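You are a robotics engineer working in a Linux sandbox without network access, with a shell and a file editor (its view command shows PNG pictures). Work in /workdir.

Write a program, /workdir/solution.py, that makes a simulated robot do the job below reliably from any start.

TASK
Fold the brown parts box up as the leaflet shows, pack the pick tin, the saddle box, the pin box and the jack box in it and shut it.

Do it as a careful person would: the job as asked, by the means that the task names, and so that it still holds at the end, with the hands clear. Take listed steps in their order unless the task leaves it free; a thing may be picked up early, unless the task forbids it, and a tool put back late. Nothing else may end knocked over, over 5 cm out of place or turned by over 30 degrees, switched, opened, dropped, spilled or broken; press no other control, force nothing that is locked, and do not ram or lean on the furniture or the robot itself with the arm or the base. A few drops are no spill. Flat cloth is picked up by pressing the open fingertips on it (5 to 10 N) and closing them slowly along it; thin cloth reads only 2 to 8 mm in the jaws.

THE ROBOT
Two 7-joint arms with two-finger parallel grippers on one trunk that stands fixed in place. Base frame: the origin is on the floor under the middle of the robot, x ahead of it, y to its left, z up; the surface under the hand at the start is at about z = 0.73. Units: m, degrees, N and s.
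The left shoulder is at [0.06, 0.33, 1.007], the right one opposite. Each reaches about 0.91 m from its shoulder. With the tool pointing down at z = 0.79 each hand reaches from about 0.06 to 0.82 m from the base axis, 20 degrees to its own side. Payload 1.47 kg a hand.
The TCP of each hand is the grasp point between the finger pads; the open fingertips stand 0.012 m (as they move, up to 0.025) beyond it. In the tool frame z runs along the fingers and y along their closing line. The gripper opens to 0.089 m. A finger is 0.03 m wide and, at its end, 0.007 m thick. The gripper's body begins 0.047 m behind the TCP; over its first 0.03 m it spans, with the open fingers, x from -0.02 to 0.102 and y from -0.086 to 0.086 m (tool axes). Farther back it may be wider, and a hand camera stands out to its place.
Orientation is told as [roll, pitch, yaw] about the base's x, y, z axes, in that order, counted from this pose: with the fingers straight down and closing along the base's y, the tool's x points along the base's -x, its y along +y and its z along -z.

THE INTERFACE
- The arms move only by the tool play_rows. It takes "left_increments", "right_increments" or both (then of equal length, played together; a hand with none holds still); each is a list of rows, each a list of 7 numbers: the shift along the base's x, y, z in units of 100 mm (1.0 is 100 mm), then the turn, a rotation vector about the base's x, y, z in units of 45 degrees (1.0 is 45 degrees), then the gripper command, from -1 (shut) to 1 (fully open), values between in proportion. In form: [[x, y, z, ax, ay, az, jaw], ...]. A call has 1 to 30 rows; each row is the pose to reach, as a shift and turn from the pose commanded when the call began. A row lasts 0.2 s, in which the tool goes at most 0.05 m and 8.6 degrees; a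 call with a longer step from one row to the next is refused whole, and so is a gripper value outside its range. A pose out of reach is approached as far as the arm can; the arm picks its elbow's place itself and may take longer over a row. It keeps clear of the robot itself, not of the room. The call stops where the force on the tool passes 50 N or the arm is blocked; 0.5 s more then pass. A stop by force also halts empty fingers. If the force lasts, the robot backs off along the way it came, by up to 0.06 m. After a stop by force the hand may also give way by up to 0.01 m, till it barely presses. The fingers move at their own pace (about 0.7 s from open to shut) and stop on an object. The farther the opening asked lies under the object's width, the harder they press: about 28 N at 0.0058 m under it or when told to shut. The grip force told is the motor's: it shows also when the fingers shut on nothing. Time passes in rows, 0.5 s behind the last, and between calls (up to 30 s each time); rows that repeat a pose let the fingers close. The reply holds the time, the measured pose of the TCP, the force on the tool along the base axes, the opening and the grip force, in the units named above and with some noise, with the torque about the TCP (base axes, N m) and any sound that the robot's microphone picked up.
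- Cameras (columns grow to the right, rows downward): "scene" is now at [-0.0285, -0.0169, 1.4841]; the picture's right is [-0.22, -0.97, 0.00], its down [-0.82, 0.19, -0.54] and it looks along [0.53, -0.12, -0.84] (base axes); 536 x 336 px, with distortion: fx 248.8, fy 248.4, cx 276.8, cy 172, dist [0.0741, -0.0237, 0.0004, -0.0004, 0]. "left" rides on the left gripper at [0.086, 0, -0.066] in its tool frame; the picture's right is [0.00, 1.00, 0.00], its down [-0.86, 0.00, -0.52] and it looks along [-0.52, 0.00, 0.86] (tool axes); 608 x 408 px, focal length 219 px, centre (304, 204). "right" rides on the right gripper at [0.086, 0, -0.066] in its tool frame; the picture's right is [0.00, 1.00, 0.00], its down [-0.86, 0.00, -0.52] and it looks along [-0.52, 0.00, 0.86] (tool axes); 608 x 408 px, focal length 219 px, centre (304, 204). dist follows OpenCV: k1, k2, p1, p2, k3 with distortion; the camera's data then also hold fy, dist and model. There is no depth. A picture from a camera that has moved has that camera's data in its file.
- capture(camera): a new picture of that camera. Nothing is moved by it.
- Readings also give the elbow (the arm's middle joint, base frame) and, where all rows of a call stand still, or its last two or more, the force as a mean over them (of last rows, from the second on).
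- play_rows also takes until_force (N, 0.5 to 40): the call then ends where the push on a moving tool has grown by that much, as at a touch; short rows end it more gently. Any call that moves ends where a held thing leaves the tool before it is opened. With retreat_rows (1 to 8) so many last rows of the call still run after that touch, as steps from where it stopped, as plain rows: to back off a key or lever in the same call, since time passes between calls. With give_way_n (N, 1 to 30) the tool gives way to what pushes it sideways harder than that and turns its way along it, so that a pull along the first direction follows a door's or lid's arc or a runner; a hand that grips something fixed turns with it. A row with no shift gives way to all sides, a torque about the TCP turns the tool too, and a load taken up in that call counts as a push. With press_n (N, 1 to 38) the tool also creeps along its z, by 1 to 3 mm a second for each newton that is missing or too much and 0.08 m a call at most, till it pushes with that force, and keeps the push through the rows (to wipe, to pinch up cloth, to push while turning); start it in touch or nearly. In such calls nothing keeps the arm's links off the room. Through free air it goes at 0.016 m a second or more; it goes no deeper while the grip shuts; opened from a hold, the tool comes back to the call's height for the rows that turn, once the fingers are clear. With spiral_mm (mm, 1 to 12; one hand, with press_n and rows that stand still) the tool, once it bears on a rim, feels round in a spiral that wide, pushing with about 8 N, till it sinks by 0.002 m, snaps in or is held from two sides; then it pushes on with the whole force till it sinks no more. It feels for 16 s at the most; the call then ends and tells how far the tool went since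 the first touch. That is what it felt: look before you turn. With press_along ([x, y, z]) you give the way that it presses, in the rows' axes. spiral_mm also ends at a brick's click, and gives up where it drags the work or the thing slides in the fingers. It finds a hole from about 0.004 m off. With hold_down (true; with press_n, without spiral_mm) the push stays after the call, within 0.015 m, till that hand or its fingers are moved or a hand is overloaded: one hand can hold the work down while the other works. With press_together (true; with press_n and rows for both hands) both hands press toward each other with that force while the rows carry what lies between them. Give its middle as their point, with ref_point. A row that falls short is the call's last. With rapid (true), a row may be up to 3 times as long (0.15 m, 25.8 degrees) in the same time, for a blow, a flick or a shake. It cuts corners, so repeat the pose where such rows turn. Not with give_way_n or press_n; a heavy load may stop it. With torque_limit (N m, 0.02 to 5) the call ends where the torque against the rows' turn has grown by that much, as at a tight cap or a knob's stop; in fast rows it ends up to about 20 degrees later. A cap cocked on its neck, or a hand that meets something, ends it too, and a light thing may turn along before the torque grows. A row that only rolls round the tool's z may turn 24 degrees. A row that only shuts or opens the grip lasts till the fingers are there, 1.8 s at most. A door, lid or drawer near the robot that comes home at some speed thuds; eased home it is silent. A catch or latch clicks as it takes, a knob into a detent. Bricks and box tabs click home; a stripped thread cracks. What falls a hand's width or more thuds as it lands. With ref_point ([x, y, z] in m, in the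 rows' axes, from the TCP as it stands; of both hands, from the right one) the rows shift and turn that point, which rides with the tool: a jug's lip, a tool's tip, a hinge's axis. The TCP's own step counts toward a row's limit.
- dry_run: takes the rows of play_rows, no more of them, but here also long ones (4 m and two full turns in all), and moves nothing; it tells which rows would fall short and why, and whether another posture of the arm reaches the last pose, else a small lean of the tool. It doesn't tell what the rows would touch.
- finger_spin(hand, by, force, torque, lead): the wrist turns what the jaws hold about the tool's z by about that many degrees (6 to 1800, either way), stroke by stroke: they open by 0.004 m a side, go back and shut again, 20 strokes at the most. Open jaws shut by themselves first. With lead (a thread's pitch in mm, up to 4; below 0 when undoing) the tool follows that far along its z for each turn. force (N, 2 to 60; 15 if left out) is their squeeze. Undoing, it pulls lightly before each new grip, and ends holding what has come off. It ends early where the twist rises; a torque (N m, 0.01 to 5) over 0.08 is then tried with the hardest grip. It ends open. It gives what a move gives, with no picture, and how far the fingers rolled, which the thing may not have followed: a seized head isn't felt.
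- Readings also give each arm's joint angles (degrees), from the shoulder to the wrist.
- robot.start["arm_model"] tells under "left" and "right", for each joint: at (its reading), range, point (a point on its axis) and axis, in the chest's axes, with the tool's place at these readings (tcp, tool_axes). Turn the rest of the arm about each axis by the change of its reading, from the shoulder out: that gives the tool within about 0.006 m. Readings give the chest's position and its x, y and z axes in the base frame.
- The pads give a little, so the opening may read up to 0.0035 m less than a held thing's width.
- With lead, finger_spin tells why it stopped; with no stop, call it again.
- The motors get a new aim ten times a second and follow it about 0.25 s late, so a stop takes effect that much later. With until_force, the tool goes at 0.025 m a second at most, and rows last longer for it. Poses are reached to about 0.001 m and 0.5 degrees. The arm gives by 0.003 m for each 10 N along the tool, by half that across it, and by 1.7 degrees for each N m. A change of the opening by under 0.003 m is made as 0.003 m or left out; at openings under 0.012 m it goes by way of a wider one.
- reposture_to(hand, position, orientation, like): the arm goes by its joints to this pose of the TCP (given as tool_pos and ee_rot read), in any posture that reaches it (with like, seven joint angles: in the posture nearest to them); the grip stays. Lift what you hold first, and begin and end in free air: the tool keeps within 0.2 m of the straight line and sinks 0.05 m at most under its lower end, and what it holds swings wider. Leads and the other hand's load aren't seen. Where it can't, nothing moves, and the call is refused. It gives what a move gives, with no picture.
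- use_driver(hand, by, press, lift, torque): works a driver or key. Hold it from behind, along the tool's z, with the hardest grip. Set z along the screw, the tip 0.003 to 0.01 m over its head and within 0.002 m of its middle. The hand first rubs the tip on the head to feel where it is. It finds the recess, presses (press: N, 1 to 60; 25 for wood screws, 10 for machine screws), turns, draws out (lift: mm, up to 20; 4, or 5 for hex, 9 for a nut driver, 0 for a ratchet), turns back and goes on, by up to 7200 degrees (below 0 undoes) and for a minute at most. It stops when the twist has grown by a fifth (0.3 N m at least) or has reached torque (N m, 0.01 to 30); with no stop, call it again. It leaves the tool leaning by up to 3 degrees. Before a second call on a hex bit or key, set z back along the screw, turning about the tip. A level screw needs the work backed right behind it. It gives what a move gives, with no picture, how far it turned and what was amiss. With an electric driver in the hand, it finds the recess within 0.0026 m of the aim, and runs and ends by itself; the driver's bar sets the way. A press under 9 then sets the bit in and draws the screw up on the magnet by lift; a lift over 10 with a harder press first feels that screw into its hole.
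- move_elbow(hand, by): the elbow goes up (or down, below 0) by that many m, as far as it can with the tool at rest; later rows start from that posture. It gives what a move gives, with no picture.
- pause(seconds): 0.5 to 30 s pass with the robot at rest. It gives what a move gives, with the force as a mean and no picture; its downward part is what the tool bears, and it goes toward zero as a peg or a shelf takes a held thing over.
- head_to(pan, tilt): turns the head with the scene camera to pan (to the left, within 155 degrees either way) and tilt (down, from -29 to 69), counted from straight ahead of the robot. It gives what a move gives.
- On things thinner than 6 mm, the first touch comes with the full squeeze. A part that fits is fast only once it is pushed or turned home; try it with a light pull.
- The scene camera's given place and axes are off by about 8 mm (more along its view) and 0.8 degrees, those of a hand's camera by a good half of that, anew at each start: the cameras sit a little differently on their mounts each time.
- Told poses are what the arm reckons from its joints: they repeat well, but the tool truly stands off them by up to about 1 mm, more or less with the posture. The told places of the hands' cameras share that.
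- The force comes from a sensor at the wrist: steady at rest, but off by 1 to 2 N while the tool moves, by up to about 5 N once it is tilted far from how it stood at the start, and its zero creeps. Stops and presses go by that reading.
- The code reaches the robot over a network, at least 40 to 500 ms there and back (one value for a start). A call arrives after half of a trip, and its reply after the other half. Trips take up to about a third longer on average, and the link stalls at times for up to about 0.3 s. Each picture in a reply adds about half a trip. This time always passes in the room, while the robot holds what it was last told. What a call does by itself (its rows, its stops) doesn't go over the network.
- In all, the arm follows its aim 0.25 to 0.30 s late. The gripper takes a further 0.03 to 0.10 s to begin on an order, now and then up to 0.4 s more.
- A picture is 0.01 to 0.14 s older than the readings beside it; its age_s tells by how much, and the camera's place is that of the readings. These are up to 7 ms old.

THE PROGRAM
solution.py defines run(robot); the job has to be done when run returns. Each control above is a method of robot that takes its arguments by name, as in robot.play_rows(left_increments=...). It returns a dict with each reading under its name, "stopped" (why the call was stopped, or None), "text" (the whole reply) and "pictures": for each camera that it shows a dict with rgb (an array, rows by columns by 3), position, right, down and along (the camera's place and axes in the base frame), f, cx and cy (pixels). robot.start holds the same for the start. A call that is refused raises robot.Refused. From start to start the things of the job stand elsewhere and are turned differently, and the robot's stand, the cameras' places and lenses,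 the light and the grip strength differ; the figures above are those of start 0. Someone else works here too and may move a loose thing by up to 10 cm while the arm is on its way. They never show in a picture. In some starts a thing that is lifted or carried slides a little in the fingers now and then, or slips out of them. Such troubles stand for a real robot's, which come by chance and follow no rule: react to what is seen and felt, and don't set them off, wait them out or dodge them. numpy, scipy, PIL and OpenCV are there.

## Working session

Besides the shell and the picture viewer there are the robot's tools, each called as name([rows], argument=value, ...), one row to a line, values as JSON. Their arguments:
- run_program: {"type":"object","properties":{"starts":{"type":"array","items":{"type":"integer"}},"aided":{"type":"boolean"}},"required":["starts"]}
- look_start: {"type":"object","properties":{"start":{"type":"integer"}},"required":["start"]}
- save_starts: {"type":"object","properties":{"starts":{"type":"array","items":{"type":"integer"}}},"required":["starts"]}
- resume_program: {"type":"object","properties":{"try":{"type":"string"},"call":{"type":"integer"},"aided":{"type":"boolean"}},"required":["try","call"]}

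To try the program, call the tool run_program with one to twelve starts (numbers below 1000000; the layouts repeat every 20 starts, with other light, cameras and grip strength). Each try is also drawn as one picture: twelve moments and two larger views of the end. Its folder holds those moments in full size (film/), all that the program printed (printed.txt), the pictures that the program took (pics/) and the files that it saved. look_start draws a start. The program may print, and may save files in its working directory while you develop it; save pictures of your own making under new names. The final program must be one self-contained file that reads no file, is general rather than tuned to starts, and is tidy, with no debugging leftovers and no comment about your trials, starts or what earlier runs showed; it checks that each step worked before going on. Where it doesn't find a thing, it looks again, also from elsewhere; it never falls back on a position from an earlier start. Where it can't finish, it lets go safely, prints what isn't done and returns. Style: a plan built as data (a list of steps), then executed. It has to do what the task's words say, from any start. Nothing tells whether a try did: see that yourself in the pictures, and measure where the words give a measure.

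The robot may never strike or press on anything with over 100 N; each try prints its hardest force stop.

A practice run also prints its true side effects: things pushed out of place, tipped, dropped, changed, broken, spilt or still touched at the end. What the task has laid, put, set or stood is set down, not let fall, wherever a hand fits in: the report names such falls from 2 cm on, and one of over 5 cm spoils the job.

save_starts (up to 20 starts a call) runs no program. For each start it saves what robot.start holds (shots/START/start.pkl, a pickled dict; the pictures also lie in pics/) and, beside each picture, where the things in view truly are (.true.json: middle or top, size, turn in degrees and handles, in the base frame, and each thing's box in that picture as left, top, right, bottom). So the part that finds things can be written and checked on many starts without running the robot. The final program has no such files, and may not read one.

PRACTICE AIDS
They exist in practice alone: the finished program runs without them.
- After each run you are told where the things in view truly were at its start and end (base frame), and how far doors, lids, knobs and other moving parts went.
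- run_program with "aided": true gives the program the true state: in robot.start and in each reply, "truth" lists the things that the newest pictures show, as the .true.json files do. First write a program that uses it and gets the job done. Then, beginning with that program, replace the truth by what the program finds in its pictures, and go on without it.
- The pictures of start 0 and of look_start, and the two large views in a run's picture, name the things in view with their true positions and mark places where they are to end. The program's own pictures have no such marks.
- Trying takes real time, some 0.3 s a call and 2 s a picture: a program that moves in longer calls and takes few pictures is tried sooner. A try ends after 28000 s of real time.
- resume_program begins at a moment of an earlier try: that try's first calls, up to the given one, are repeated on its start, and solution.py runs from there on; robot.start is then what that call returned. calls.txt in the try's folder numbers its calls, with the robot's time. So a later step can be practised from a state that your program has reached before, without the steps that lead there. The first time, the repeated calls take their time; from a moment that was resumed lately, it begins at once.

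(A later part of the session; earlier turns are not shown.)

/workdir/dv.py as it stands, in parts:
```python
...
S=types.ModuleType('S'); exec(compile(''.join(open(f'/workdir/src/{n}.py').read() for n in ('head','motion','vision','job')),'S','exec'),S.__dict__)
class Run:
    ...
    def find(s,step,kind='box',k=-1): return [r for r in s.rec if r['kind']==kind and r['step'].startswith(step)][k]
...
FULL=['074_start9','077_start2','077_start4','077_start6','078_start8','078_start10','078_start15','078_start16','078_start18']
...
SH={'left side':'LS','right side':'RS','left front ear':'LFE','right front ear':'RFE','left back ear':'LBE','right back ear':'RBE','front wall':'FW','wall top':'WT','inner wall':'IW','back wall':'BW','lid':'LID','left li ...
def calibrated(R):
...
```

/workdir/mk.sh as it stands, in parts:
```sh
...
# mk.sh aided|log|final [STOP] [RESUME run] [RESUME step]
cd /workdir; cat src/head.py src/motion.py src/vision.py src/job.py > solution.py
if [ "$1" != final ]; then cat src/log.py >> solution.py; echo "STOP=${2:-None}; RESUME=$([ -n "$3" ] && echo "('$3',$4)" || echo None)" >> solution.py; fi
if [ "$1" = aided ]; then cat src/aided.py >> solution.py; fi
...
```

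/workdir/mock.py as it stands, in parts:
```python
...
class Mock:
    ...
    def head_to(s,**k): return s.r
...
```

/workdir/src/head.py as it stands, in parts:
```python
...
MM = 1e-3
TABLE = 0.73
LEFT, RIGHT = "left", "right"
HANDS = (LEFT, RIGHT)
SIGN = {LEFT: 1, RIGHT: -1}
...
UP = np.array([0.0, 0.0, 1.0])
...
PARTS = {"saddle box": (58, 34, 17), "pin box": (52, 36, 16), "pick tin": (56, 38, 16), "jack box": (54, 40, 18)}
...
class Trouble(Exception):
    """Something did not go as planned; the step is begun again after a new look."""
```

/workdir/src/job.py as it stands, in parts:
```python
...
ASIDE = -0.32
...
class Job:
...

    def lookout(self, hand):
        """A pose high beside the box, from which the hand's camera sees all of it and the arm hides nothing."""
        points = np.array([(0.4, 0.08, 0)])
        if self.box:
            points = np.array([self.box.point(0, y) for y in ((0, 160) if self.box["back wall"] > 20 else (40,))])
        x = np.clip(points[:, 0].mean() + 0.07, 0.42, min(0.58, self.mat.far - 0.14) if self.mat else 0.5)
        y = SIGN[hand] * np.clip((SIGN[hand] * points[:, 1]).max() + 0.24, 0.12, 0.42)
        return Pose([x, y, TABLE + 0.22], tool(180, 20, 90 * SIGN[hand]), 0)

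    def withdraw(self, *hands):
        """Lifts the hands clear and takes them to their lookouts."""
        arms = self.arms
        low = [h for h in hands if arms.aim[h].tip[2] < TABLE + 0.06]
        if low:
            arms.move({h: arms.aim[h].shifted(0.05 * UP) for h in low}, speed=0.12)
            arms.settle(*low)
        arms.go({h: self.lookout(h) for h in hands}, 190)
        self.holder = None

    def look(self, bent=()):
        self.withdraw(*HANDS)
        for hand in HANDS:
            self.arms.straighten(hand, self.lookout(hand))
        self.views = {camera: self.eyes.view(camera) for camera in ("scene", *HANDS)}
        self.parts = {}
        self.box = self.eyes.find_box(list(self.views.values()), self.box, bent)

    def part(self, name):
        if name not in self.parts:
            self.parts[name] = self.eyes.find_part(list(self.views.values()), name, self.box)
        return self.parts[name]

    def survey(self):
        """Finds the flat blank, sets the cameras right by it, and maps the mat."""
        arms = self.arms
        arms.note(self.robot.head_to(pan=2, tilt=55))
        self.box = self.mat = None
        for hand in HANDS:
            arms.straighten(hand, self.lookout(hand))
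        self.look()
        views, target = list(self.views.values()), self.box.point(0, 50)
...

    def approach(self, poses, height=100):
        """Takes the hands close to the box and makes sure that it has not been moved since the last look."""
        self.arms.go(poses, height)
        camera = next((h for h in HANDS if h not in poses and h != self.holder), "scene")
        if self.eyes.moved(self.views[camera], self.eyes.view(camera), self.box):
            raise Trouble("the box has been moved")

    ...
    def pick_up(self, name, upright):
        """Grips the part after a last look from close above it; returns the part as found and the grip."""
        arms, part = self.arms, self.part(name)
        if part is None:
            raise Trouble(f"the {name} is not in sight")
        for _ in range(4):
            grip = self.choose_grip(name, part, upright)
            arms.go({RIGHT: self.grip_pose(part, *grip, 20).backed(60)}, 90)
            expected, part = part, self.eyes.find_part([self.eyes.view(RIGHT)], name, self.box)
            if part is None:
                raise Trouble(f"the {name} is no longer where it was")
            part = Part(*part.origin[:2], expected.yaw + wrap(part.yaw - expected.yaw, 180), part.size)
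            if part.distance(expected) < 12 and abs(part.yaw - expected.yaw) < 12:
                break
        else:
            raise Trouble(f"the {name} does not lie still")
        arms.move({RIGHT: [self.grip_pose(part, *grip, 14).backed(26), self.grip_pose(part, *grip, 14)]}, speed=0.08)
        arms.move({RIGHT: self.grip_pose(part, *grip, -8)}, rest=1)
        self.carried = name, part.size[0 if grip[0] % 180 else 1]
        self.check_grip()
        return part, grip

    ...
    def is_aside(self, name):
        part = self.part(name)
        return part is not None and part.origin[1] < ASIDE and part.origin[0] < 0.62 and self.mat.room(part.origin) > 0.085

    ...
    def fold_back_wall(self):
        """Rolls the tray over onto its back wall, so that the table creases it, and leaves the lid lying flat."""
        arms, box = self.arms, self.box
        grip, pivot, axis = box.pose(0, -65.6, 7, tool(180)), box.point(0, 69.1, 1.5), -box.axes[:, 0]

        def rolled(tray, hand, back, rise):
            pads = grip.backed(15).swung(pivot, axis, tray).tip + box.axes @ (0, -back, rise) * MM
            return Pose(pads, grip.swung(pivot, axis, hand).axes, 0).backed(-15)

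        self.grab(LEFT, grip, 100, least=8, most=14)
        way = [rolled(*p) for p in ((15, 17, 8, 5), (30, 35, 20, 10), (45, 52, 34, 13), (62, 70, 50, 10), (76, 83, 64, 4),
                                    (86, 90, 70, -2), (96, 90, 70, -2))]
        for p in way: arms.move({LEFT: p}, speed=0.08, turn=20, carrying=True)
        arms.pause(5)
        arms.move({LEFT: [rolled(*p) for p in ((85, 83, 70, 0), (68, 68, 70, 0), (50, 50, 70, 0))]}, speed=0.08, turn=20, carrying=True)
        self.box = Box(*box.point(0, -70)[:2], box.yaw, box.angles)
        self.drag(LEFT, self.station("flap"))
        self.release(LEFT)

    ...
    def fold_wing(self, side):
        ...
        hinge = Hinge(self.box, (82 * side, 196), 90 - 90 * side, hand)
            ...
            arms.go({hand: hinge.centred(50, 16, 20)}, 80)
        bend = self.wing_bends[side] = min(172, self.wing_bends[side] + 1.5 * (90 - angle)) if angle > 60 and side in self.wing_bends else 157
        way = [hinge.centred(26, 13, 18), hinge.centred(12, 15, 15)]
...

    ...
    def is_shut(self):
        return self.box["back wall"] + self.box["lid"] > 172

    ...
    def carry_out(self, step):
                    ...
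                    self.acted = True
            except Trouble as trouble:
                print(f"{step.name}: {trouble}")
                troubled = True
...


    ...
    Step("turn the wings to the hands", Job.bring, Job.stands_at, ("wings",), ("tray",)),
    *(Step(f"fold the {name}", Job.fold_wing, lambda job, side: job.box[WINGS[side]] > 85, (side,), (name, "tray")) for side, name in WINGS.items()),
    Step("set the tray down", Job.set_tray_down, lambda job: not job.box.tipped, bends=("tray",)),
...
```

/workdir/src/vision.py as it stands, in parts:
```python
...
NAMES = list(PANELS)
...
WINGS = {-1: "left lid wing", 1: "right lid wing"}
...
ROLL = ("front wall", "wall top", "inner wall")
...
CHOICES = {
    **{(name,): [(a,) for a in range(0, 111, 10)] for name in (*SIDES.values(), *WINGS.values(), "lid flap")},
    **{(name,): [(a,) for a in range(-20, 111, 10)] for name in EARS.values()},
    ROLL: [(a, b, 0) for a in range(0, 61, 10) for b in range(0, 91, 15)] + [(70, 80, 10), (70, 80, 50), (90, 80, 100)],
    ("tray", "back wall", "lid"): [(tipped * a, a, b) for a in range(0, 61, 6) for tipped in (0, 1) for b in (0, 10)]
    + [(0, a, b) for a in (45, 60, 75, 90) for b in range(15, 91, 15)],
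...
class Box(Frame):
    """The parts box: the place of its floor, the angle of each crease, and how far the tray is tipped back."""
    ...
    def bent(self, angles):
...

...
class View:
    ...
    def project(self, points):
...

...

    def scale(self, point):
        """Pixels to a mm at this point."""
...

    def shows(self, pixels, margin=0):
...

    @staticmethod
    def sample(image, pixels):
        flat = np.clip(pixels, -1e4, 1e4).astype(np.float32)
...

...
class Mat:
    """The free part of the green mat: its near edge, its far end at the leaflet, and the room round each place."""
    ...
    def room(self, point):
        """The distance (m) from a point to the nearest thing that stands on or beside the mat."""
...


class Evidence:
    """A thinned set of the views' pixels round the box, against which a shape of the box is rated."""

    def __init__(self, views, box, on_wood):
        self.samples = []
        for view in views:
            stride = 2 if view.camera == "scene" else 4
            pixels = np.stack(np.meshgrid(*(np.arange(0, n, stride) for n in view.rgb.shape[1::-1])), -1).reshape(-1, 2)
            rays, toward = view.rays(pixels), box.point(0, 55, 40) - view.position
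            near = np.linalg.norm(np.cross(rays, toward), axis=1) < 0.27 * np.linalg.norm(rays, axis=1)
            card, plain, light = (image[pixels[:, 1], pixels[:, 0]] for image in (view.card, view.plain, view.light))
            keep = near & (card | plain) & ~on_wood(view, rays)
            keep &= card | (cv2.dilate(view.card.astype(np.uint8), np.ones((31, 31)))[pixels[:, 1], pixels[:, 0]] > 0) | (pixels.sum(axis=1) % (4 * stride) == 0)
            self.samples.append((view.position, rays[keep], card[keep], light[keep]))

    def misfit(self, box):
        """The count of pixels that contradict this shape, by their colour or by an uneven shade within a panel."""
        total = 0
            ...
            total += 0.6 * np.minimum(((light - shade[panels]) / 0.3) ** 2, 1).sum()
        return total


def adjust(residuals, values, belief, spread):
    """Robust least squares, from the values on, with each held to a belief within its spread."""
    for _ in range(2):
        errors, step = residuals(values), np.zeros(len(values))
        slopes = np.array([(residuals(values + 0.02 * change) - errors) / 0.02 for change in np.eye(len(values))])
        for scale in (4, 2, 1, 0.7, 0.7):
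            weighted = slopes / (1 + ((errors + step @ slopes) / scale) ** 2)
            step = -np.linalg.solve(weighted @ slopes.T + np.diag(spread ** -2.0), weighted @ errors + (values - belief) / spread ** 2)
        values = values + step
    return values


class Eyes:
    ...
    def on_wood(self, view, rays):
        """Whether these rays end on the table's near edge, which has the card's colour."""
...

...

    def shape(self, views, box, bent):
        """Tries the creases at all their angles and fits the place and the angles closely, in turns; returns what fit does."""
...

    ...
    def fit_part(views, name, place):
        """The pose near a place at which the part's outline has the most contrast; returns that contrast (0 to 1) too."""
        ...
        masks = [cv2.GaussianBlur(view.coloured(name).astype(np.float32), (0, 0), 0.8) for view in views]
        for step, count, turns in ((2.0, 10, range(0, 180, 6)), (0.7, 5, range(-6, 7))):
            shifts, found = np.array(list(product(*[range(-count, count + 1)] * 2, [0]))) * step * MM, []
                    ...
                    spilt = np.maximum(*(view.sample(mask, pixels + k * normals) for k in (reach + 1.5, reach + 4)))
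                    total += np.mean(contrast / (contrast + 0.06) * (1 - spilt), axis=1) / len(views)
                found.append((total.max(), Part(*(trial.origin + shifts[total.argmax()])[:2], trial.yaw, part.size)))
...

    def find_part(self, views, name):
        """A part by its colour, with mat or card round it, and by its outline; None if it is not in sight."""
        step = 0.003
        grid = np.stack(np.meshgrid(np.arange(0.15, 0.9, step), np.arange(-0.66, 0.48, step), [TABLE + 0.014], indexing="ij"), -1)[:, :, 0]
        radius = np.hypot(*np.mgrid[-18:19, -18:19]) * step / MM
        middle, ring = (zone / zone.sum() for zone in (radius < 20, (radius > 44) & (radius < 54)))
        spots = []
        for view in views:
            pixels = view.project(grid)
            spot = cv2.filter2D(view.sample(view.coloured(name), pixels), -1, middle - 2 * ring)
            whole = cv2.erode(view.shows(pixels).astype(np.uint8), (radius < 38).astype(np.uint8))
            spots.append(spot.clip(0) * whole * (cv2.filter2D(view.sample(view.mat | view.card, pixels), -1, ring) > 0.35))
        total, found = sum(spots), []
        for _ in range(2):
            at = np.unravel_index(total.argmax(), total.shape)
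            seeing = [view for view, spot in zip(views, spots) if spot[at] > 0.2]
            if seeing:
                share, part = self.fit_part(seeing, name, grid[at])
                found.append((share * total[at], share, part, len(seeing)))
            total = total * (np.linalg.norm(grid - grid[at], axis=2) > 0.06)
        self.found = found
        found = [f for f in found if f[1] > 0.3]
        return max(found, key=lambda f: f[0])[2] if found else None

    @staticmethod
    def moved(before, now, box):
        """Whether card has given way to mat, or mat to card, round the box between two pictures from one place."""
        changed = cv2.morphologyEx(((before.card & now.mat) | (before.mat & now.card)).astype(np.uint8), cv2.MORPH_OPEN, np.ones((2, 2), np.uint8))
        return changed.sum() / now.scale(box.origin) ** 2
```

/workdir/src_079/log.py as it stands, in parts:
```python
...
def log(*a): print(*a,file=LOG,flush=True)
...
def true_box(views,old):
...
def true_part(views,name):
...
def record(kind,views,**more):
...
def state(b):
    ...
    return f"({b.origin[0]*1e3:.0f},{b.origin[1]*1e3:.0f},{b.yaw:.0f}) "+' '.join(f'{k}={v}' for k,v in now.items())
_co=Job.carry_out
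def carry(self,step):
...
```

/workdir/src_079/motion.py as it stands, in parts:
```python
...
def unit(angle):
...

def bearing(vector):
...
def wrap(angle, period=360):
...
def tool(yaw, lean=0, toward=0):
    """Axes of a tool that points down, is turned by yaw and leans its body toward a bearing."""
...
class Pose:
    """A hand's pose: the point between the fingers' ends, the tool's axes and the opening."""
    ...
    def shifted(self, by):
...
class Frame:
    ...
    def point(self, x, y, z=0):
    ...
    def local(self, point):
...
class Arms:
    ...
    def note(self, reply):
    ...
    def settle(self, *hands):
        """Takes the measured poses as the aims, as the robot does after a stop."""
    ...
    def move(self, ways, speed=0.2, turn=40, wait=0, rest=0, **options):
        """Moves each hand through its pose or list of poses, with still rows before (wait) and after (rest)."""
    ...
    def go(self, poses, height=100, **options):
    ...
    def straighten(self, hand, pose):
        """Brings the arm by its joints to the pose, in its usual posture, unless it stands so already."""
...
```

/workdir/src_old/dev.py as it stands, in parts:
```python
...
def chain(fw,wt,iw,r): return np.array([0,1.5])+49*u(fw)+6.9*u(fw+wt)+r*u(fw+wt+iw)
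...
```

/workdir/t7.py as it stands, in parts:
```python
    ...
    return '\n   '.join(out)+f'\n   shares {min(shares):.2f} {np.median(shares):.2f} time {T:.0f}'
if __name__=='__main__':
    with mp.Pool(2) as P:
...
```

View /workdir/v/a.png

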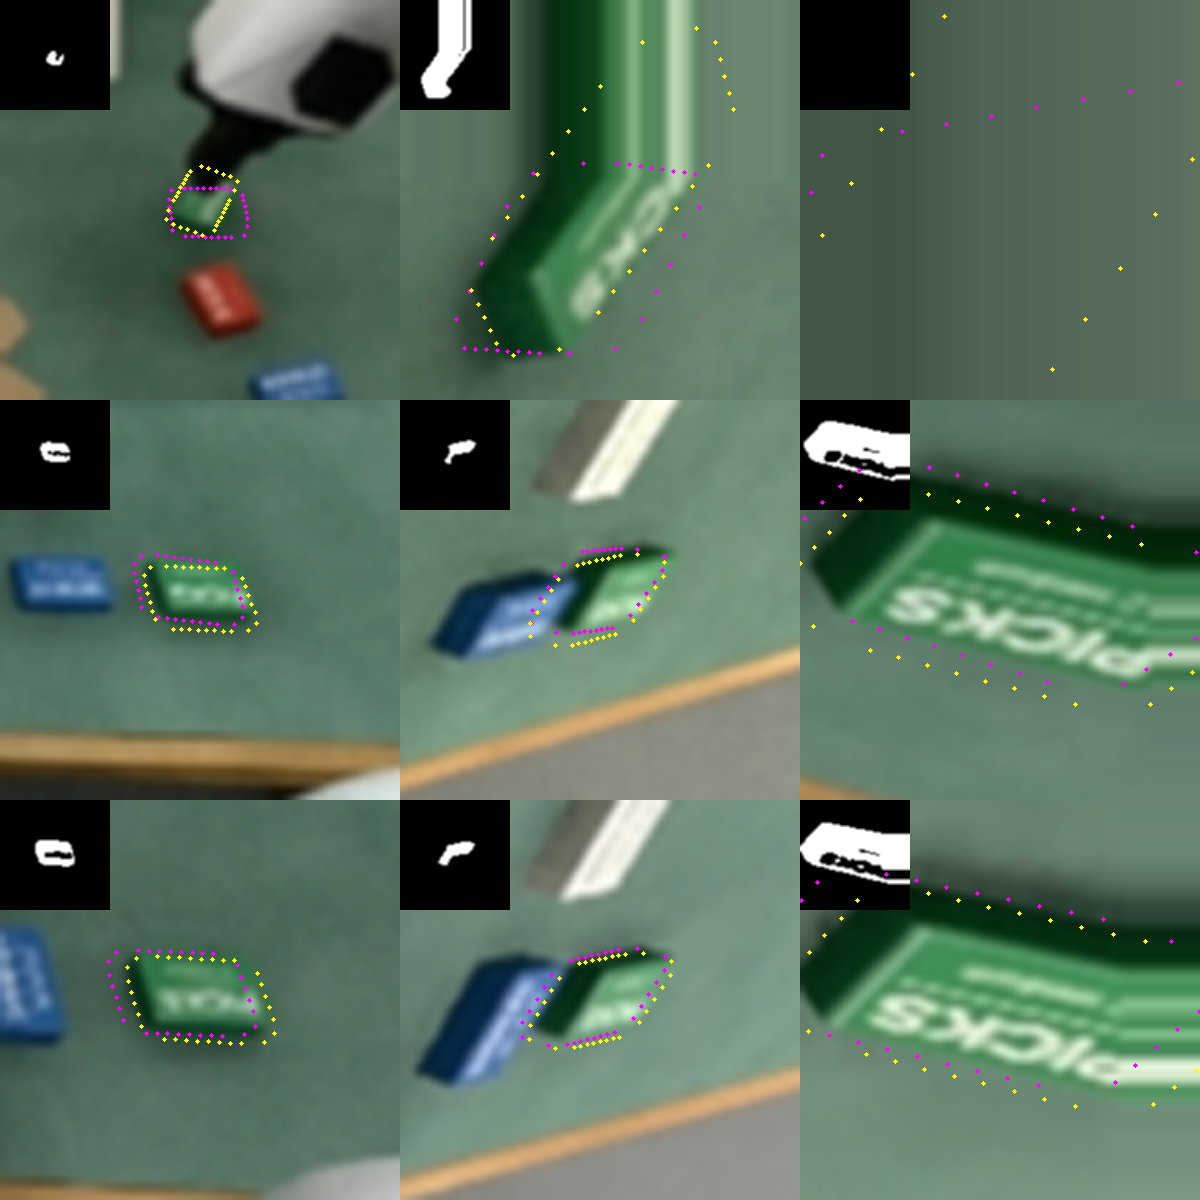

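```bash
cd /workdir && python3 - <<'E'
s=open('src/vision.py').read()
a=s.index("class Evidence:"); b=s.index("    def misfit")
s=s[:a]+'''class Evidence:
    """A thinned set of the views' pixels round the box, against which a shape of the box is rated."""

    def __init__(self, views, box, on_wood):
        self.samples = []
        for view in views:
            stride = 2 if view.camera == "scene" else 4
            rows, columns = np.mgrid[:view.rgb.shape[0]:stride, :view.rgb.shape[1]:stride].reshape(2, -1)
            rays, toward = view.rays(np.c_[columns, rows]), box.point(0, 55, 40) - view.position
            near = np.linalg.norm(np.cross(rays, toward), axis=1) < 0.27 * np.linalg.norm(rays, axis=1)
            beside = cv2.dilate(view.card.astype(np.uint8), np.ones((31, 31))) > 0
            card, plain, light, beside = (image[rows, columns] for image in (view.card, view.plain, view.light, beside))
            sparse = (rows + columns) % (4 * stride) == 0
            keep = near & (card | plain) & (beside | sparse) & ~on_wood(view, rays)
            self.samples.append((view.position, rays[keep], card[keep], light[keep]))

'''+s[b:]
s=s.replace('''        return total


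def adjust''','''        return total

    def likeliest(self, box, bent):
        """The box with each crease at the angle that fits best; those in bent are changed more readily."""
        misfit = self.misfit(box)
        for names in sorted(CHOICES, key=lambda names: -np.isin(names, bent).mean()):
            shapes = [box.bent(dict(zip(names, angles))) for angles in CHOICES[names]]
            misfits = [self.misfit(shape) for shape in shapes]
            if misfit - min(misfits) > (12 if set(names) & set(bent) else 40):
                box, misfit = shapes[np.argmin(misfits)], min(misfits)
        return box


def adjust''')
a=s.index("    def shape(self"); b=s.index("    @staticmethod\n    def fit_part")
s=s[:a]+'''    def fit_creases(self, views, box, bent):
        spreads = {name: 12.0 if name in bent and name != "inner wall" else 2.0 for name in NAMES}
        spreads.update(dict.fromkeys(("tray", "back wall", "lid"), 12.0) if box.tipped else {"tray": 0.1})
        return self.fit(views, box, spreads)

    def shape(self, views, box, bent):
        """Tries the creases at all their angles and fits the place and the angles closely, in turns; returns what fit does."""
        evidence = Evidence(views, box, self.on_wood)
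        share, box = self.fit_creases(views, evidence.likeliest(box, bent), bent)
        for _ in range(2):
            better = evidence.likeliest(box, bent)
            if better is box:
                break
            share, box = self.fit_creases(views, better, bent)
        return share, box

    def find_box(self, views, old, bent=()):
        """The box near where it was, else anywhere on the table, else None; bent names the creases that have been worked on."""
        if old is None:
            found = [self.fit(views, place, {}, 2, (14, 9, 5, 2.5)) for place in self.search(views, Box(0, 0, 0, {}), ())]
        else:
            found = [self.shape(views, old, bent)]
            if found[0][0] < 0.8:
                places = [self.fit(views, place, {}) for place in self.search(views, old, bent)]
                found += [self.shape(views, place, bent) for _, place in sorted(places, key=lambda f: -f[0])[:2]]
        share, box = max(found, key=lambda f: f[0])
        return self.fit(views, box, {}, 0.35 if old else 2, (2.5,))[1] if share > 0.6 else None

    def calibrate(self, views, box):
        """Finds how the cameras sit on their mounts, from views of the flat blank from several sides."""
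        share, box = self.fit(views, box, {}, 1.5, (14, 10, 6, 3, 2))
        if share < 0.7:
            raise Trouble("the views of the blank do not agree")
        self.mounts = {view.camera: view.mount for view in views}
        return box

'''+s[b:]
s=s.replace("total += np.mean(contrast / (contrast + 0.06) * (1 - spilt), axis=1) / len(views)","total += np.mean(contrast / (contrast + 0.06) * (1 - spilt) * view.shows(pixels, 3), axis=1) / len(views)")
a=s.index("    def find_part")
s=s[:a]+'''    def find_part(self, views, name):
        """A part by its colour, with mat or card round it, and by its outline; None if it is not in sight."""
        step = 0.003
        grid = np.stack(np.meshgrid(np.arange(0.15, 0.9, step), np.arange(-0.66, 0.48, step), [TABLE + 0.014], indexing="ij"), -1)[:, :, 0]
        radius = np.hypot(*np.mgrid[-18:19, -18:19]) * step / MM
        middle, ring = (zone / zone.sum() for zone in (radius < 20, (radius > 44) & (radius < 54)))
        spots, bare = [], False
        for view in views:
            pixels = view.project(grid)
            coloured, mat, card = (view.sample(mask, pixels) for mask in (view.coloured(name), view.mat, view.card))
            whole = cv2.erode(view.shows(pixels).astype(np.uint8), (radius < 38).astype(np.uint8))
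            spots.append(cv2.filter2D(coloured, -1, middle - 2 * ring).clip(0) * whole * (cv2.filter2D(mat + card, -1, ring) > 0.35))
            bare |= cv2.filter2D(mat, -1, middle) > 0.95
        total, found = sum(spots) * ~bare, []
        for _ in range(2):
            at = np.unravel_index(total.argmax(), total.shape)
            seeing = [view for view, spot in zip(views, spots) if spot[at] > 0.2]
            if seeing and total[at]:
                contrast, part = self.fit_part(seeing, name, grid[at])
                found += [(contrast * total[at], part)] * (contrast > 0.35)
            total = total * (np.linalg.norm(grid - grid[at], axis=2) > 0.06)
        return max(found, key=lambda f: f[0])[1] if found else None

    @staticmethod
    def moved(before, now, box):
        """Whether card has given way to mat, or mat to card, between two pictures of the box from one place."""
        changed = ((before.card & now.mat) | (before.mat & now.card)).astype(np.uint8)
        area = cv2.morphologyEx(changed, cv2.MORPH_OPEN, np.ones((2, 2), np.uint8)).sum() / now.scale(box.origin) ** 2
        return area > 1200
'''
s=s.replace("found += [(contrast * total[at], part)] * (contrast > 0.35)","if contrast > 0.35:\n                    found.append((contrast * total[at], part))")
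open('src/vision.py','w').write(s)

s=open('src/job.py').read()
a=s.index("    def lookout(self"); b=s.index("    def approach(self")
s=s[:a]+'''    def lookout(self, hand):
        """A pose high beside the box, from which the hand's camera sees all of it and the arm hides nothing."""
        points = np.array([(0.4, 0.08, 0)])
        if self.box:
            points = np.array([self.box.point(0, y) for y in ((0, 160) if self.box["back wall"] > 20 else (40,))])
        x = np.clip(points[:, 0].mean() + 0.07, 0.42, min(0.58, self.mat.far - 0.14) if self.mat else 0.5)
        y = SIGN[hand] * np.clip((SIGN[hand] * points[:, 1]).max() + 0.24, 0.12, 0.42)
        return Pose([x, y, TABLE + 0.22], tool(180, 20, 90 * SIGN[hand]), 0)

    def withdraw(self, *hands):
        """Lifts the hands clear and takes them to their lookouts."""
        arms = self.arms
        low = [h for h in hands if arms.aim[h].tip[2] < TABLE + 0.06]
        if low:
            arms.move({h: arms.aim[h].shifted(0.05 * UP) for h in low}, speed=0.12)
            arms.settle(*low)
        arms.go({h: self.lookout(h) for h in hands}, 190)
        self.holder = None

    def look(self, bent=()):
        """Finds the box and the angles of its creases; where it fails, the hands look from farther back and higher up."""
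        self.withdraw(*HANDS)
        for hand in HANDS:
            self.arms.straighten(hand, self.lookout(hand))
        for back, up in ((0, 0), (0.08, 0.03), (0.03, 0.09)):
            if back:
                self.arms.move({h: self.lookout(h).shifted((-back, 0, up)) for h in HANDS})
            self.views, self.parts = {camera: self.eyes.view(camera) for camera in ("scene", *HANDS)}, {}
            box = self.eyes.find_box(list(self.views.values()), self.box, bent)
            if box:
                self.box = box
                return
        raise Trouble("the box is not in sight")

    def sight(self, views, name):
        part = self.eyes.find_part(views, name)
        return part if part and self.mat.room(part.origin) > 0.01 else None

    def part(self, name):
        """The part as the last look shows it, or None."""
        if name not in self.parts:
            self.parts[name] = self.sight(list(self.views.values()), name)
        return self.parts[name]

    def seek(self, name):
        """The part as the last look shows it, else as the right hand finds it from other places."""
        if not self.part(name):
            start = self.arms.aim[RIGHT]
            for x, y in ((0.38, -0.42), (0.38, -0.15), (0.52, -0.38), (0.5, -0.05)):
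                self.arms.go({RIGHT: Pose([x, y, TABLE + 0.22], tool(180), 0)}, 220)
                self.parts[name] = self.sight([self.eyes.view(RIGHT), self.eyes.view("scene")], name)
                if self.parts[name]:
                    break
            self.arms.go({RIGHT: start}, 220)
        if not self.part(name):
            raise Trouble(f"the {name} is not in sight")
        return self.part(name)

    def survey(self):
        """Finds the flat blank, sets the cameras right by it, and maps the mat."""
        arms, eyes = self.arms, self.eyes
        arms.note(self.robot.head_to(pan=(2, -8, 10)[self.attempt % 3], tilt=55))
        self.box = None
        for hand in HANDS:
            arms.straighten(hand, self.lookout(hand))
        self.look()
        views, target = list(self.views.values()), self.box.point(0, 50)
        for hand in HANDS:
            shoulder = arms.chain[hand].shoulder
            for turn in (50, 285):
                yaw = bearing(target - shoulder) + SIGN[hand] * turn
                reach = target[:2] - 0.035 * unit(yaw) - shoulder[:2]
                place = shoulder[:2] + reach * min(1, 0.56 / np.linalg.norm(reach))
                arms.go({hand: Pose([min(place[0], 0.52), place[1], TABLE + 0.2], tool(yaw), 0)}, 200)
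                views.append(eyes.view(hand))
            if hand == RIGHT:
                views.append(eyes.view("scene"))
            self.withdraw(hand)
        self.box = eyes.calibrate(views, self.box)
        parts = [eyes.find_part(views, name) for name in PARTS]
        if not all(parts):
            raise Trouble("not all the parts are in sight")
        self.mat = Mat([view for view in views if view.camera == "scene"], self.box, parts)
        eyes.table_edge = self.mat.near

'''+s[b:]
s=s.replace('''        arms, part = self.arms, self.part(name)
        if part is None:
            raise Trouble(f"the {name} is not in sight")
''','''        arms, part = self.arms, self.seek(name)
''')
s=s.replace("expected, part = part, self.eyes.find_part([self.eyes.view(RIGHT)], name, self.box)","expected, part = part, self.sight([self.eyes.view(RIGHT)], name)")
s=s.replace('''        part = self.part(name)
        return part is not None and part.origin[1] < ASIDE and part.origin[0] < 0.62 and self.mat.room(part.origin) > 0.085''','''        place = self.seek(name).origin
        return place[1] < ASIDE and place[0] < 0.62 and self.mat.room(place) > 0.085''')
s=s.replace('''        part = self.part(name)
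        return part is not None and bool(np.all(np.abs(self.box.local(part.origin)[:2] - (0, 2)) < (60, 46)))''','''        x, y, _ = self.box.local(self.seek(name).origin)
        return abs(x) < 60 and abs(y - 2) < 46''')
s=s.replace("        for p in way: arms.move({LEFT: p}, speed=0.08, turn=20, carrying=True)\n","        for pose in way:\n            arms.move({LEFT: pose}, speed=0.08, turn=20, carrying=True)\n")
s=s.replace("1.5 * (90 - angle))","1.5 * (91.5 - angle))").replace("job.box[WINGS[side]] > 85","job.box[WINGS[side]] > 86.5")
s=s.replace('''        return self.box["back wall"] + self.box["lid"] > 172''','''        return self.box["back wall"] + self.box["lid"] > 172 and self.box["lid flap"] > 65''')
s=s.replace("except Trouble as trouble:\n                print(f\"{step.name}","except (Trouble, self.robot.Refused) as trouble:\n                print(f\"{step.name}")
s=s.replace("except Trouble as trouble:\n                print(f\"drawing","except (Trouble, robot.Refused) as trouble:\n                print(f\"drawing")
open('src/job.py','w').write(s)

s=open('src/log.py').read()
s=s.replace("_co=Job.carry_out",'''_fb,_fp,_cal,_mv,_fit,_search=Eyes.find_box,Eyes.find_part,Eyes.calibrate,Eyes.moved,Eyes.fit,Eyes.search
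def fit(self,*a,**k):
    r=_fit(self,*a,**k); ST['share']=r[0]; return r
def search(*a):
    ST['searched']=True; return _search(*a)
def versus(b,t):
    if t is None: return ''
    e=(b.origin-t.origin)[:2]*1e3
    return f" | err {e[0]:.1f},{e[1]:.1f},{wrap(b.yaw-t.yaw):.1f} "+' '.join(f'{SH[k]}={t[k]:.0f}{b[k]-t[k]:+.0f}' for k in SH if abs(b[k]-t[k])>(4.5 if 'ear' not in k and k not in ROLL[1:] else 22))
def find_box(self,views,old,bent=()):
    ST['searched']=False; b=_fb(self,views,old,bent); t=true_box(views,None); record('box',views,old=plain(old),true=plain(t),bent=bent,got=plain(b))
    log('LOOK',ST['step'],'|',b and state(b)+f" s{ST['share']:.2f}"+' SEARCH'*ST['searched']+versus(b,t)); return b
def find_part(self,views,name):
    p=_fp(self,views,name); t=true_part(views,name); record('part',views,name=name,got=p and (*p.origin[:2],p.yaw))
    e=p and t and np.r_[(p.origin-t.origin)[:2]*1e3,wrap(p.yaw-t.yaw,180)]
    if p is None or len(views)==1 or t and (np.linalg.norm(e[:2])>8 or abs(e[2])>10): log('PART',name,len(views),p and np.r_[p.origin[:2]*1e3,p.yaw],'err',e,'true',t and t.origin[:2]*1e3)
    return p
def calibrate(self,views,box):
    t=true_box(views,None); record('cal',views,true=plain(t),old=plain(box)); b=_cal(self,views,box); log('CAL',f"s{ST['share']:.2f}",versus(b,t)); return b
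def moved(before,now,box):
    m=_mv(before,now,box); record('moved',[before,now],moved=m,box=plain(box))
    if m: log('MOVED',now.camera)
    return m
Eyes.find_box,Eyes.find_part,Eyes.calibrate,Eyes.moved,Eyes.fit,Eyes.search=find_box,find_part,calibrate,staticmethod(moved),fit,staticmethod(search)
_co=Job.carry_out''')
open('src/log.py','w').write(s)
E
cat > src/aided.py <<'E'
def find_box(self,views,old,bent=()):
    b=true_box(views,old); record('box',views,old=plain(old),true=plain(b),bent=bent); log('LOOK',ST['step'],'|',b and state(b)); return b
Eyes.find_box=find_box
Eyes.find_part=lambda self,views,name: true_part(views,name)
E
cat > t11.py <<'E'
from dv import *
import multiprocessing as mp
def one(n):
    R=Run(n); E=calibrated(R); out=[n]; err={1:[],3:[]}; last=None; T=[]
    r=R.find('find',kind='cal'); vs=R.views(r,E); b=S.Box(*r['true'][:3],{}); E.calibrate(vs,b)
    for name in S.PARTS:
        t=next((x[name] for x in r['truth'] if name in x),None); p=E.find_part(vs,name); out.append(f"survey {name} {p and np.r_[(p.origin[:2]-t['centre'][:2])*1e3,S.wrap(p.yaw-t['yaw'],180)]}")
    out=[' '.join(out)]
    for k,r in enumerate(R.rec):
        if r['kind']!='part': continue
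        if r['calls']!=last: vs=R.views(r,E); last=r['calls']
        t=next((x[r['name']] for x in r['truth'] if r['name'] in x),None); t0=time.time(); p=E.find_part(vs,r['name']); T.append(time.time()-t0)
        if t is None or p is None:
            if t or p is None: out.append(f"{k} {r['step']} {r['name']} {len(vs)} truth {t and t['centre']}")
            continue
        e=np.r_[(p.origin[:2]-t['centre'][:2])*1e3,S.wrap(p.yaw-t['yaw'],180)]; err.setdefault(len(vs),[]).append(e)
        if np.linalg.norm(e[:2])>(3 if len(vs)==1 else 7) or abs(e[2])>(3 if len(vs)==1 else 8): out.append(f"{k} {r['step']} {r['name']} {len(vs)} {e}")
    for c in err: a=np.array(err[c]); out.append(f'{c} views: n={len(a)} mean {a.mean(0)} sd {a.std(0)}')
    return '\n   '.join(out)
if __name__=='__main__':
    with mp.Pool(2) as P:
        for o in P.imap(one,sys.argv[1:] or FULL): print(o,flush=True)
E
export OMP_NUM_THREADS=1 OPENBLAS_NUM_THREADS=1; ./mk.sh log && time python3 t11.py
```

```text
074_start9 survey saddle box [-1. -1.  0.] survey pin box [ 0.7 -3.3 -2. ] survey pick tin [-0.6 -1.5  0. ] survey jack box [-0.7 -2.  -1. ]
   104 pack the jack box jack box 3 [-2.7 11.   5. ]
   1 views: n=9 mean [-0.3 -1.  -0.4] sd [0.5 0.6 0.5]
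   3 views: n=42 mean [-1.2 -0.7 -0.1] sd [1.2 2.5 2.5]
077_start2 survey saddle box [1.  1.7 0. ] survey pin box [3.7 1.3 1. ] survey pick tin [2.4 0.3 0. ] survey jack box [2.7 0.7 0. ]
   98 pack the jack box jack box 3 [-1.  11.3  5. ]
   1 views: n=8 mean [0.8 0.2 0.1] sd [0.5 0.5 0.6]
   3 views: n=39 mean [2.4 0.8 0.3] sd [1.4 2.  1.7]
077_start4 survey saddle box [-0.7  0.   1. ] survey pin box [-0.4 -0.7 -2. ] survey pick tin [-1.6  0.3  1. ] survey jack box [ 0. -1.  1.]
   23 set the pick tin aside pick tin 1 [0.7 3.6 0. ]
   101 pack the jack box jack box 3 [-2.7 13.4 -1. ]
   1 views: n=9 mean [ 0.1 -0.1 -0.2] sd [1.4 2.1 0.4]
   3 views: n=42 mean [-0.7  1.3  0. ] sd [1.2 2.8 2. ]
077_start6 survey saddle box [-1.3 -1.   0. ] survey pin box [-1.7  0.4  0. ] survey pick tin [-2.   0.3  1. ] survey jack box [-1.7 -0.7 -1. ]
   4 find the blank pick tin 3 [-16.    4.4 -52. ]
   94 pack the pick tin pick tin 3 [-0.3 12.4  2. ]
   101 pack the jack box jack box 3 [-4.  11.7 -3. ]
   1 views: n=9 mean [-1.2  0.  -0.7] sd [0.4 0.5 0.5]
   3 views: n=42 mean [-2.6  0.7 -1.3] sd [2.2 3.  8. ]
078_start8 survey saddle box [ 0.3  0.6 -1. ] survey pin box [ 1.  1. -1.] survey pick tin [0.7 2.  0. ] survey jack box [0.7 0.7 0. ]
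   29 set the jack box aside jack box 1 [11.3  1.9  1. ]
   97 pack the jack box jack box 3 [-2.3 13.3  4. ]
   1 views: n=10 mean [1.6 0.3 0.1] sd [3.3 0.9 0.8]
   3 views: n=38 mean [ 0.4  1.7 -0.4] sd [1.3 2.4 1.9]
078_start10 survey saddle box [-2.3 -3.  -2. ] survey pin box [-0.7 -1.   0. ] survey pick tin [-1.3 -1.   1. ] survey jack box [ 0.  -2.3 -2. ]
   104 pack the jack box jack box 3 [-5.7 14.   4. ]
   1 views: n=9 mean [-1.3 -1.   0.1] sd [0.6 0.5 1.2]
   3 views: n=38 mean [-2.4 -0.9 -0.2] sd [1.3 3.2 1.9]
078_start15 survey saddle box [2.  0.7 0. ] survey pin box [ 2.   0.7 -1. ] survey pick tin [2. 1. 1.] survey jack box [3.7 1.7 1. ]
   23 set the pick tin aside pick tin 1 [3.3 1.2 1. ]
   29 set the jack box aside jack box 1 [2.4 2.  0. ]
   1 views: n=4 mean [2.5 1.1 0.2] sd [0.5 0.6 0.4]
   3 views: n=21 mean [3.7 0.3 0.2] sd [1.8 1.1 1.6]
078_start16 survey saddle box [1.7 2.6 0. ] survey pin box [2.  1.7 0. ] survey pick tin [1.6 2.7 0. ] survey jack box [1.7 1.7 0. ]
   31 set the pick tin aside pick tin 3 [ -4.    9.2 -88. ]
   101 pack the jack box jack box 3 [-2.  12.3  3. ]
   1 views: n=9 mean [1.  0.8 0.3] sd [0.3 0.6 0.7]
   3 views: n=42 mean [ 1.8  1.8 -1.8] sd [ 1.9  2.1 13.5]
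078_start18 survey saddle box [ 0.  -1.4  0. ] survey pin box [-0.3 -2.  -1. ] survey pick tin [ 0. -1.  0.] survey jack box [ 0.  -1.7 -3. ]
   83 pack the pick tin pick tin 1 [-0.1 -3.  -1. ]
   99 pack the jack box jack box 3 [-3.4 12.4  5. ]
   1 views: n=9 mean [ 0.1 -1.9  0. ] sd [0.6 0.6 0.7]
   3 views: n=42 mean [-1.  -1.   0.2] sd [0.7 2.4 2. ]
real	1m41.422s
user	3m6.165s
sys	0m0.723s
```

```bash
cd /workdir && export OMP_NUM_THREADS=1 OPENBLAS_NUM_THREADS=1 && sed -i "s/for n,k in (.*):/for n,k in (('077_start6',4),('077_start4',23),('078_start16',31)):/; /^R=Run('078_start8')/,\$d" t12.py && python3 t12.py
```

```text
(no output)
```

View /workdir/v/a.png

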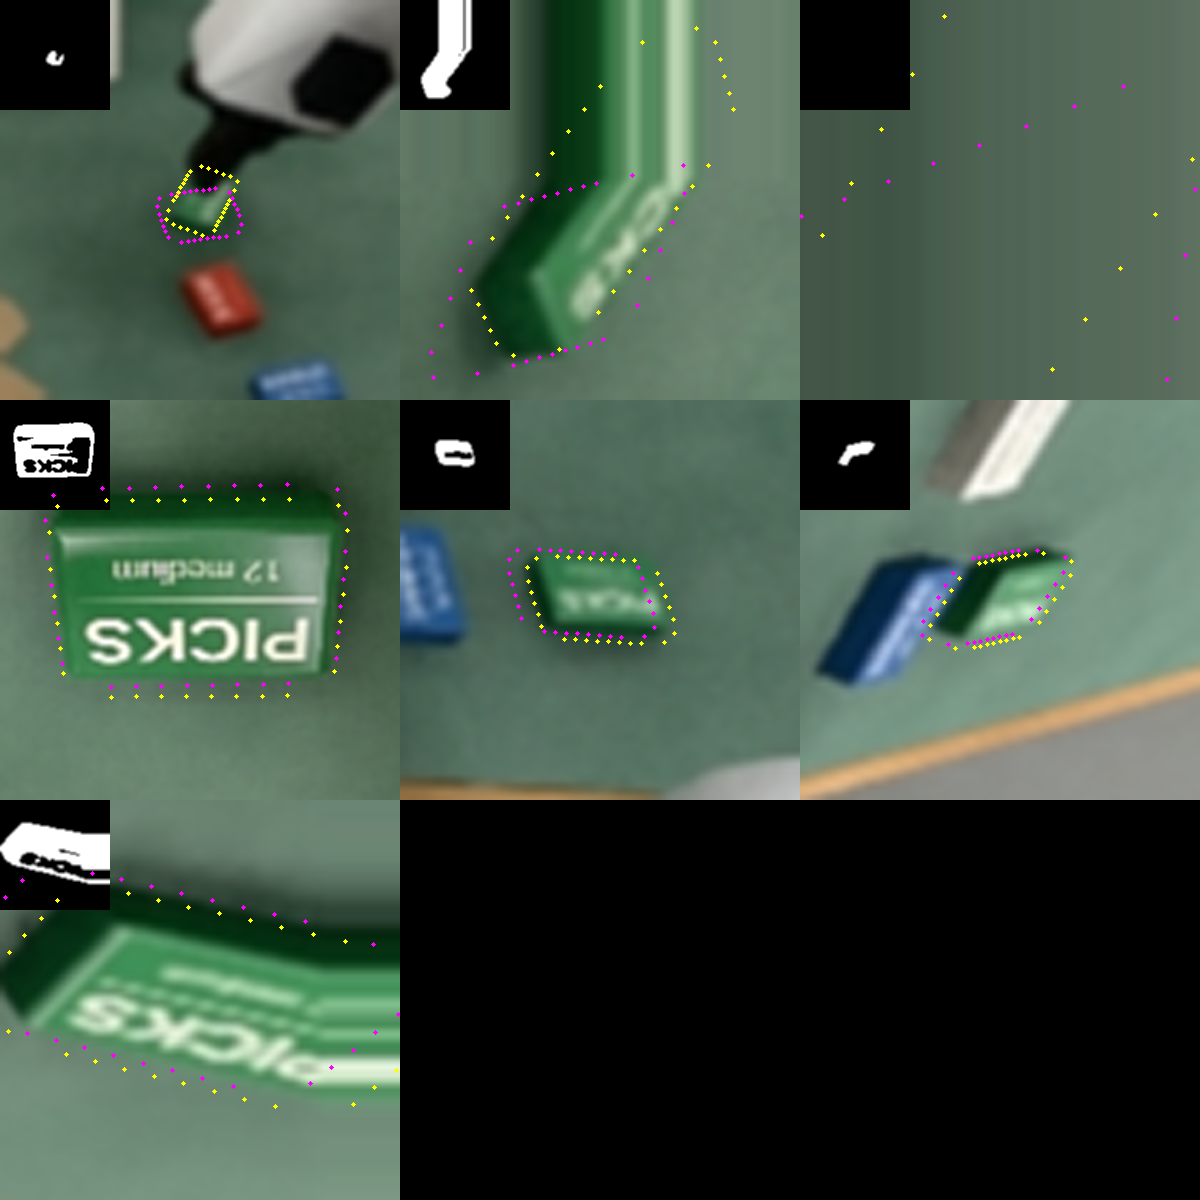

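```bash
cd /workdir && export OMP_NUM_THREADS=1 OPENBLAS_NUM_THREADS=1 && python3 - <<'E'
s=open('src/vision.py').read()
s=s.replace("for step, count, turns in ((2.0, 10, range(0, 180, 6)), (0.7, 5, range(-6, 7))):","for step, count, turns, filling in ((2.0, 10, range(0, 180, 6), 0.4), (0.7, 5, range(-6, 7), 0)):")
s=s.replace('''                    total += np.mean(contrast / (contrast + 0.06) * (1 - spilt) * view.shows(pixels, 3), axis=1) / len(views)
''','''                    worth = contrast / (contrast + 0.06) * (1 - spilt) + filling * view.sample(mask, pixels - (reach + 0.5) * normals)
                    total += np.mean(worth * view.shows(pixels, 3), axis=1) / len(views)
''')
open('src/vision.py','w').write(s)
E
python3 t11.py | grep -v "pack the jack box jack"
cat > t13.py <<'E'
from dv import *
import multiprocessing as mp
def one(n):
    R=Run(n); E=calibrated(R); out=[n]; rng=np.random.default_rng(int(n.split('start')[1])); prev={}; cnt=0; T=[]
    for k,r in enumerate(R.rec):
        if r['kind']!='box' or not r['old'] or r['step'].startswith('set the') and 'tray' not in r['step']: continue
        if rng.random()>0.4: continue
        vs=R.views(r,E); t=S.Box(*r['true']); d=rng.choice([8,15,30,60,100]); a=rng.uniform(0,360); dy=rng.normal()*d/4
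        old=S.Box(*(np.array(r['old'][:2])+S.unit(a)*d*1e-3),r['old'][2]+dy,r['old'][3]); t0=time.time(); b=E.find_box(vs,old,r['bent']); T.append(time.time()-t0); cnt+=1
        if b is None: out.append(f"{k} {r['step']} d={d} dy={dy:.0f} NONE"); continue
        e=(b.origin-t.origin)[:2]*1e3; bad=' '.join(f'{SH[k]}={t[k]:.0f}{b[k]-t[k]:+.0f}' for k in SH if abs(b[k]-t[k])>(7 if 'ear' not in k and k not in S.ROLL[1:] else 25))
        if bad or np.linalg.norm(e)>(5 if t.tipped else 3.5): out.append(f"{k} {r['step'][:18]:18} d={d} dy={dy:.0f} {e} {S.wrap(b.yaw-t.yaw):.1f} {bad}")
    return '\n   '.join(out)+f'\n   n={cnt} time {np.mean(T):.1f} {max(T):.1f}'
if __name__=='__main__':
    with mp.Pool(2) as P:
        for o in P.imap(one,sys.argv[1:] or FULL): print(o,flush=True)
E
time python3 t13.py 074_start9 077_start2 077_start4 078_start16
```

```text
074_start9 survey saddle box [-1. -1.  0.] survey pin box [ 0.7 -3.3 -2. ] survey pick tin [-0.7 -1.4  0. ] survey jack box [-0.7 -2.  -1. ]
   1 views: n=9 mean [-0.3 -1.  -0.4] sd [0.5 0.6 0.5]
   3 views: n=42 mean [-1.1 -0.9 -0.3] sd [1.2 1.8 2.3]
077_start2 survey saddle box [1.  1.7 0. ] survey pin box [3.7 1.3 1. ] survey pick tin [2.4 0.3 0. ] survey jack box [2.7 0.7 0. ]
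   1 views: n=8 mean [0.9 0.2 0.1] sd [0.5 0.4 0.6]
   3 views: n=39 mean [2.4 0.5 0.1] sd [1.3 1.  1.8]
077_start4 survey saddle box [-0.7  0.   1. ] survey pin box [-0.4 -0.7 -2. ] survey pick tin [-1.7  0.3  1. ] survey jack box [ 0. -1.  1.]
   23 set the pick tin aside pick tin 1 [0.7 3.6 0. ]
   1 views: n=9 mean [ 0.1 -0.1 -0.2] sd [1.3 2.1 0.4]
   3 views: n=42 mean [-0.7  1.3 -0.1] sd [1.2 2.7 2. ]
077_start6 survey saddle box [-1.3 -1.   0. ] survey pin box [-1.7  0.4  0. ] survey pick tin [-2.   0.4  1. ] survey jack box [-1.7 -0.7 -1. ]
   4 find the blank pick tin 3 [-16.    4.4 -52. ]
   1 views: n=9 mean [-1.1  0.  -0.7] sd [0.4 0.5 0.5]
   3 views: n=42 mean [-2.6  0.6 -1.5] sd [2.2 2.5 8. ]
078_start8 survey saddle box [ 0.3  0.6 -1. ] survey pin box [ 1.  1. -1.] survey pick tin [0.7 2.  0. ] survey jack box [0.6 0.7 1. ]
   29 set the jack box aside jack box 1 [11.3  1.9  1. ]
   1 views: n=10 mean [1.6 0.3 0. ] sd [3.3 0.9 0.8]
   3 views: n=38 mean [ 0.4  1.7 -0.7] sd [1.3 2.4 1.7]
078_start10 survey saddle box [-2.3 -3.  -2. ] survey pin box [-0.7 -1.   0. ] survey pick tin [-1.3 -1.   1. ] survey jack box [ 0.  -2.3 -2. ]
   1 views: n=9 mean [-1.3 -1.   0.1] sd [0.6 0.5 1.2]
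   3 views: n=38 mean [-2.4 -1.  -0.6] sd [1.2 2.8 2. ]
078_start15 survey saddle box [2.  0.7 0. ] survey pin box [ 2.   0.7 -1. ] survey pick tin [2. 1. 1.] survey jack box [3.6 1.7 2. ]
   23 set the pick tin aside pick tin 1 [3.3 1.2 1. ]
   29 set the jack box aside jack box 1 [2.4 2.  0. ]
   31 set the jack box aside jack box 3 [ 6.7 -2.3 -6. ]
   1 views: n=4 mean [2.5 1.2 0.2] sd [0.5 0.6 0.4]
   3 views: n=21 mean [3.7 0.3 0.2] sd [1.8 1.2 1.6]
078_start16 survey saddle box [1.7 2.7 0. ] survey pin box [2.  1.7 0. ] survey pick tin [1.7 2.7 0. ] survey jack box [1.7 1.7 0. ]
   31 set the pick tin aside pick tin 3 [ 4.   8.5 -1. ]
   1 views: n=9 mean [1.  0.8 0.3] sd [0.3 0.6 0.7]
   3 views: n=42 mean [1.9 1.7 0.3] sd [1.6 1.8 2.5]
078_start18 survey saddle box [ 0.  -1.4  0. ] survey pin box [-0.3 -2.  -1. ] survey pick tin [ 0. -1.  0.] survey jack box [ 0.  -1.7 -3. ]
   83 pack the pick tin pick tin 1 [-0.1 -3.  -1. ]
   1 views: n=9 mean [ 0.1 -1.9  0. ] sd [0.6 0.6 0.7]
   3 views: n=42 mean [-0.9 -1.2 -0.4] sd [0.6 1.2 2.2]
074_start9
   75 set the tray down  d=30 dy=4 [-0.9 -0.1] -0.2 RS=89+13 IW=103-53
   106 shut the lid       d=100 dy=-27 [-1.4 -2.8] -0.2 FL=86-9
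   n=10 time 6.0 11.3
077_start2
   n=6 time 8.0 13.3
077_start4
   62 fold the right lid wing d=100 dy=-46 NONE
   n=6 time 7.5 11.1
078_start16
   51 crease the wall to d=15 dy=4 [0.2 1. ] 0.3 RS=83+9
   60 fold the back wall up d=100 dy=-3 NONE
   68 fold the right lid d=8 dy=-1 [0.3 2.4] 0.4 LS=89+12
   70 set the tray down d=60 dy=-32 NONE
   103 shut the lid       d=8 dy=0 [-0.3  0.6] 0.4 FL=88-10
   n=10 time 6.5 14.1
real	2m7.713s
user	3m40.667s
sys	0m0.210s
```

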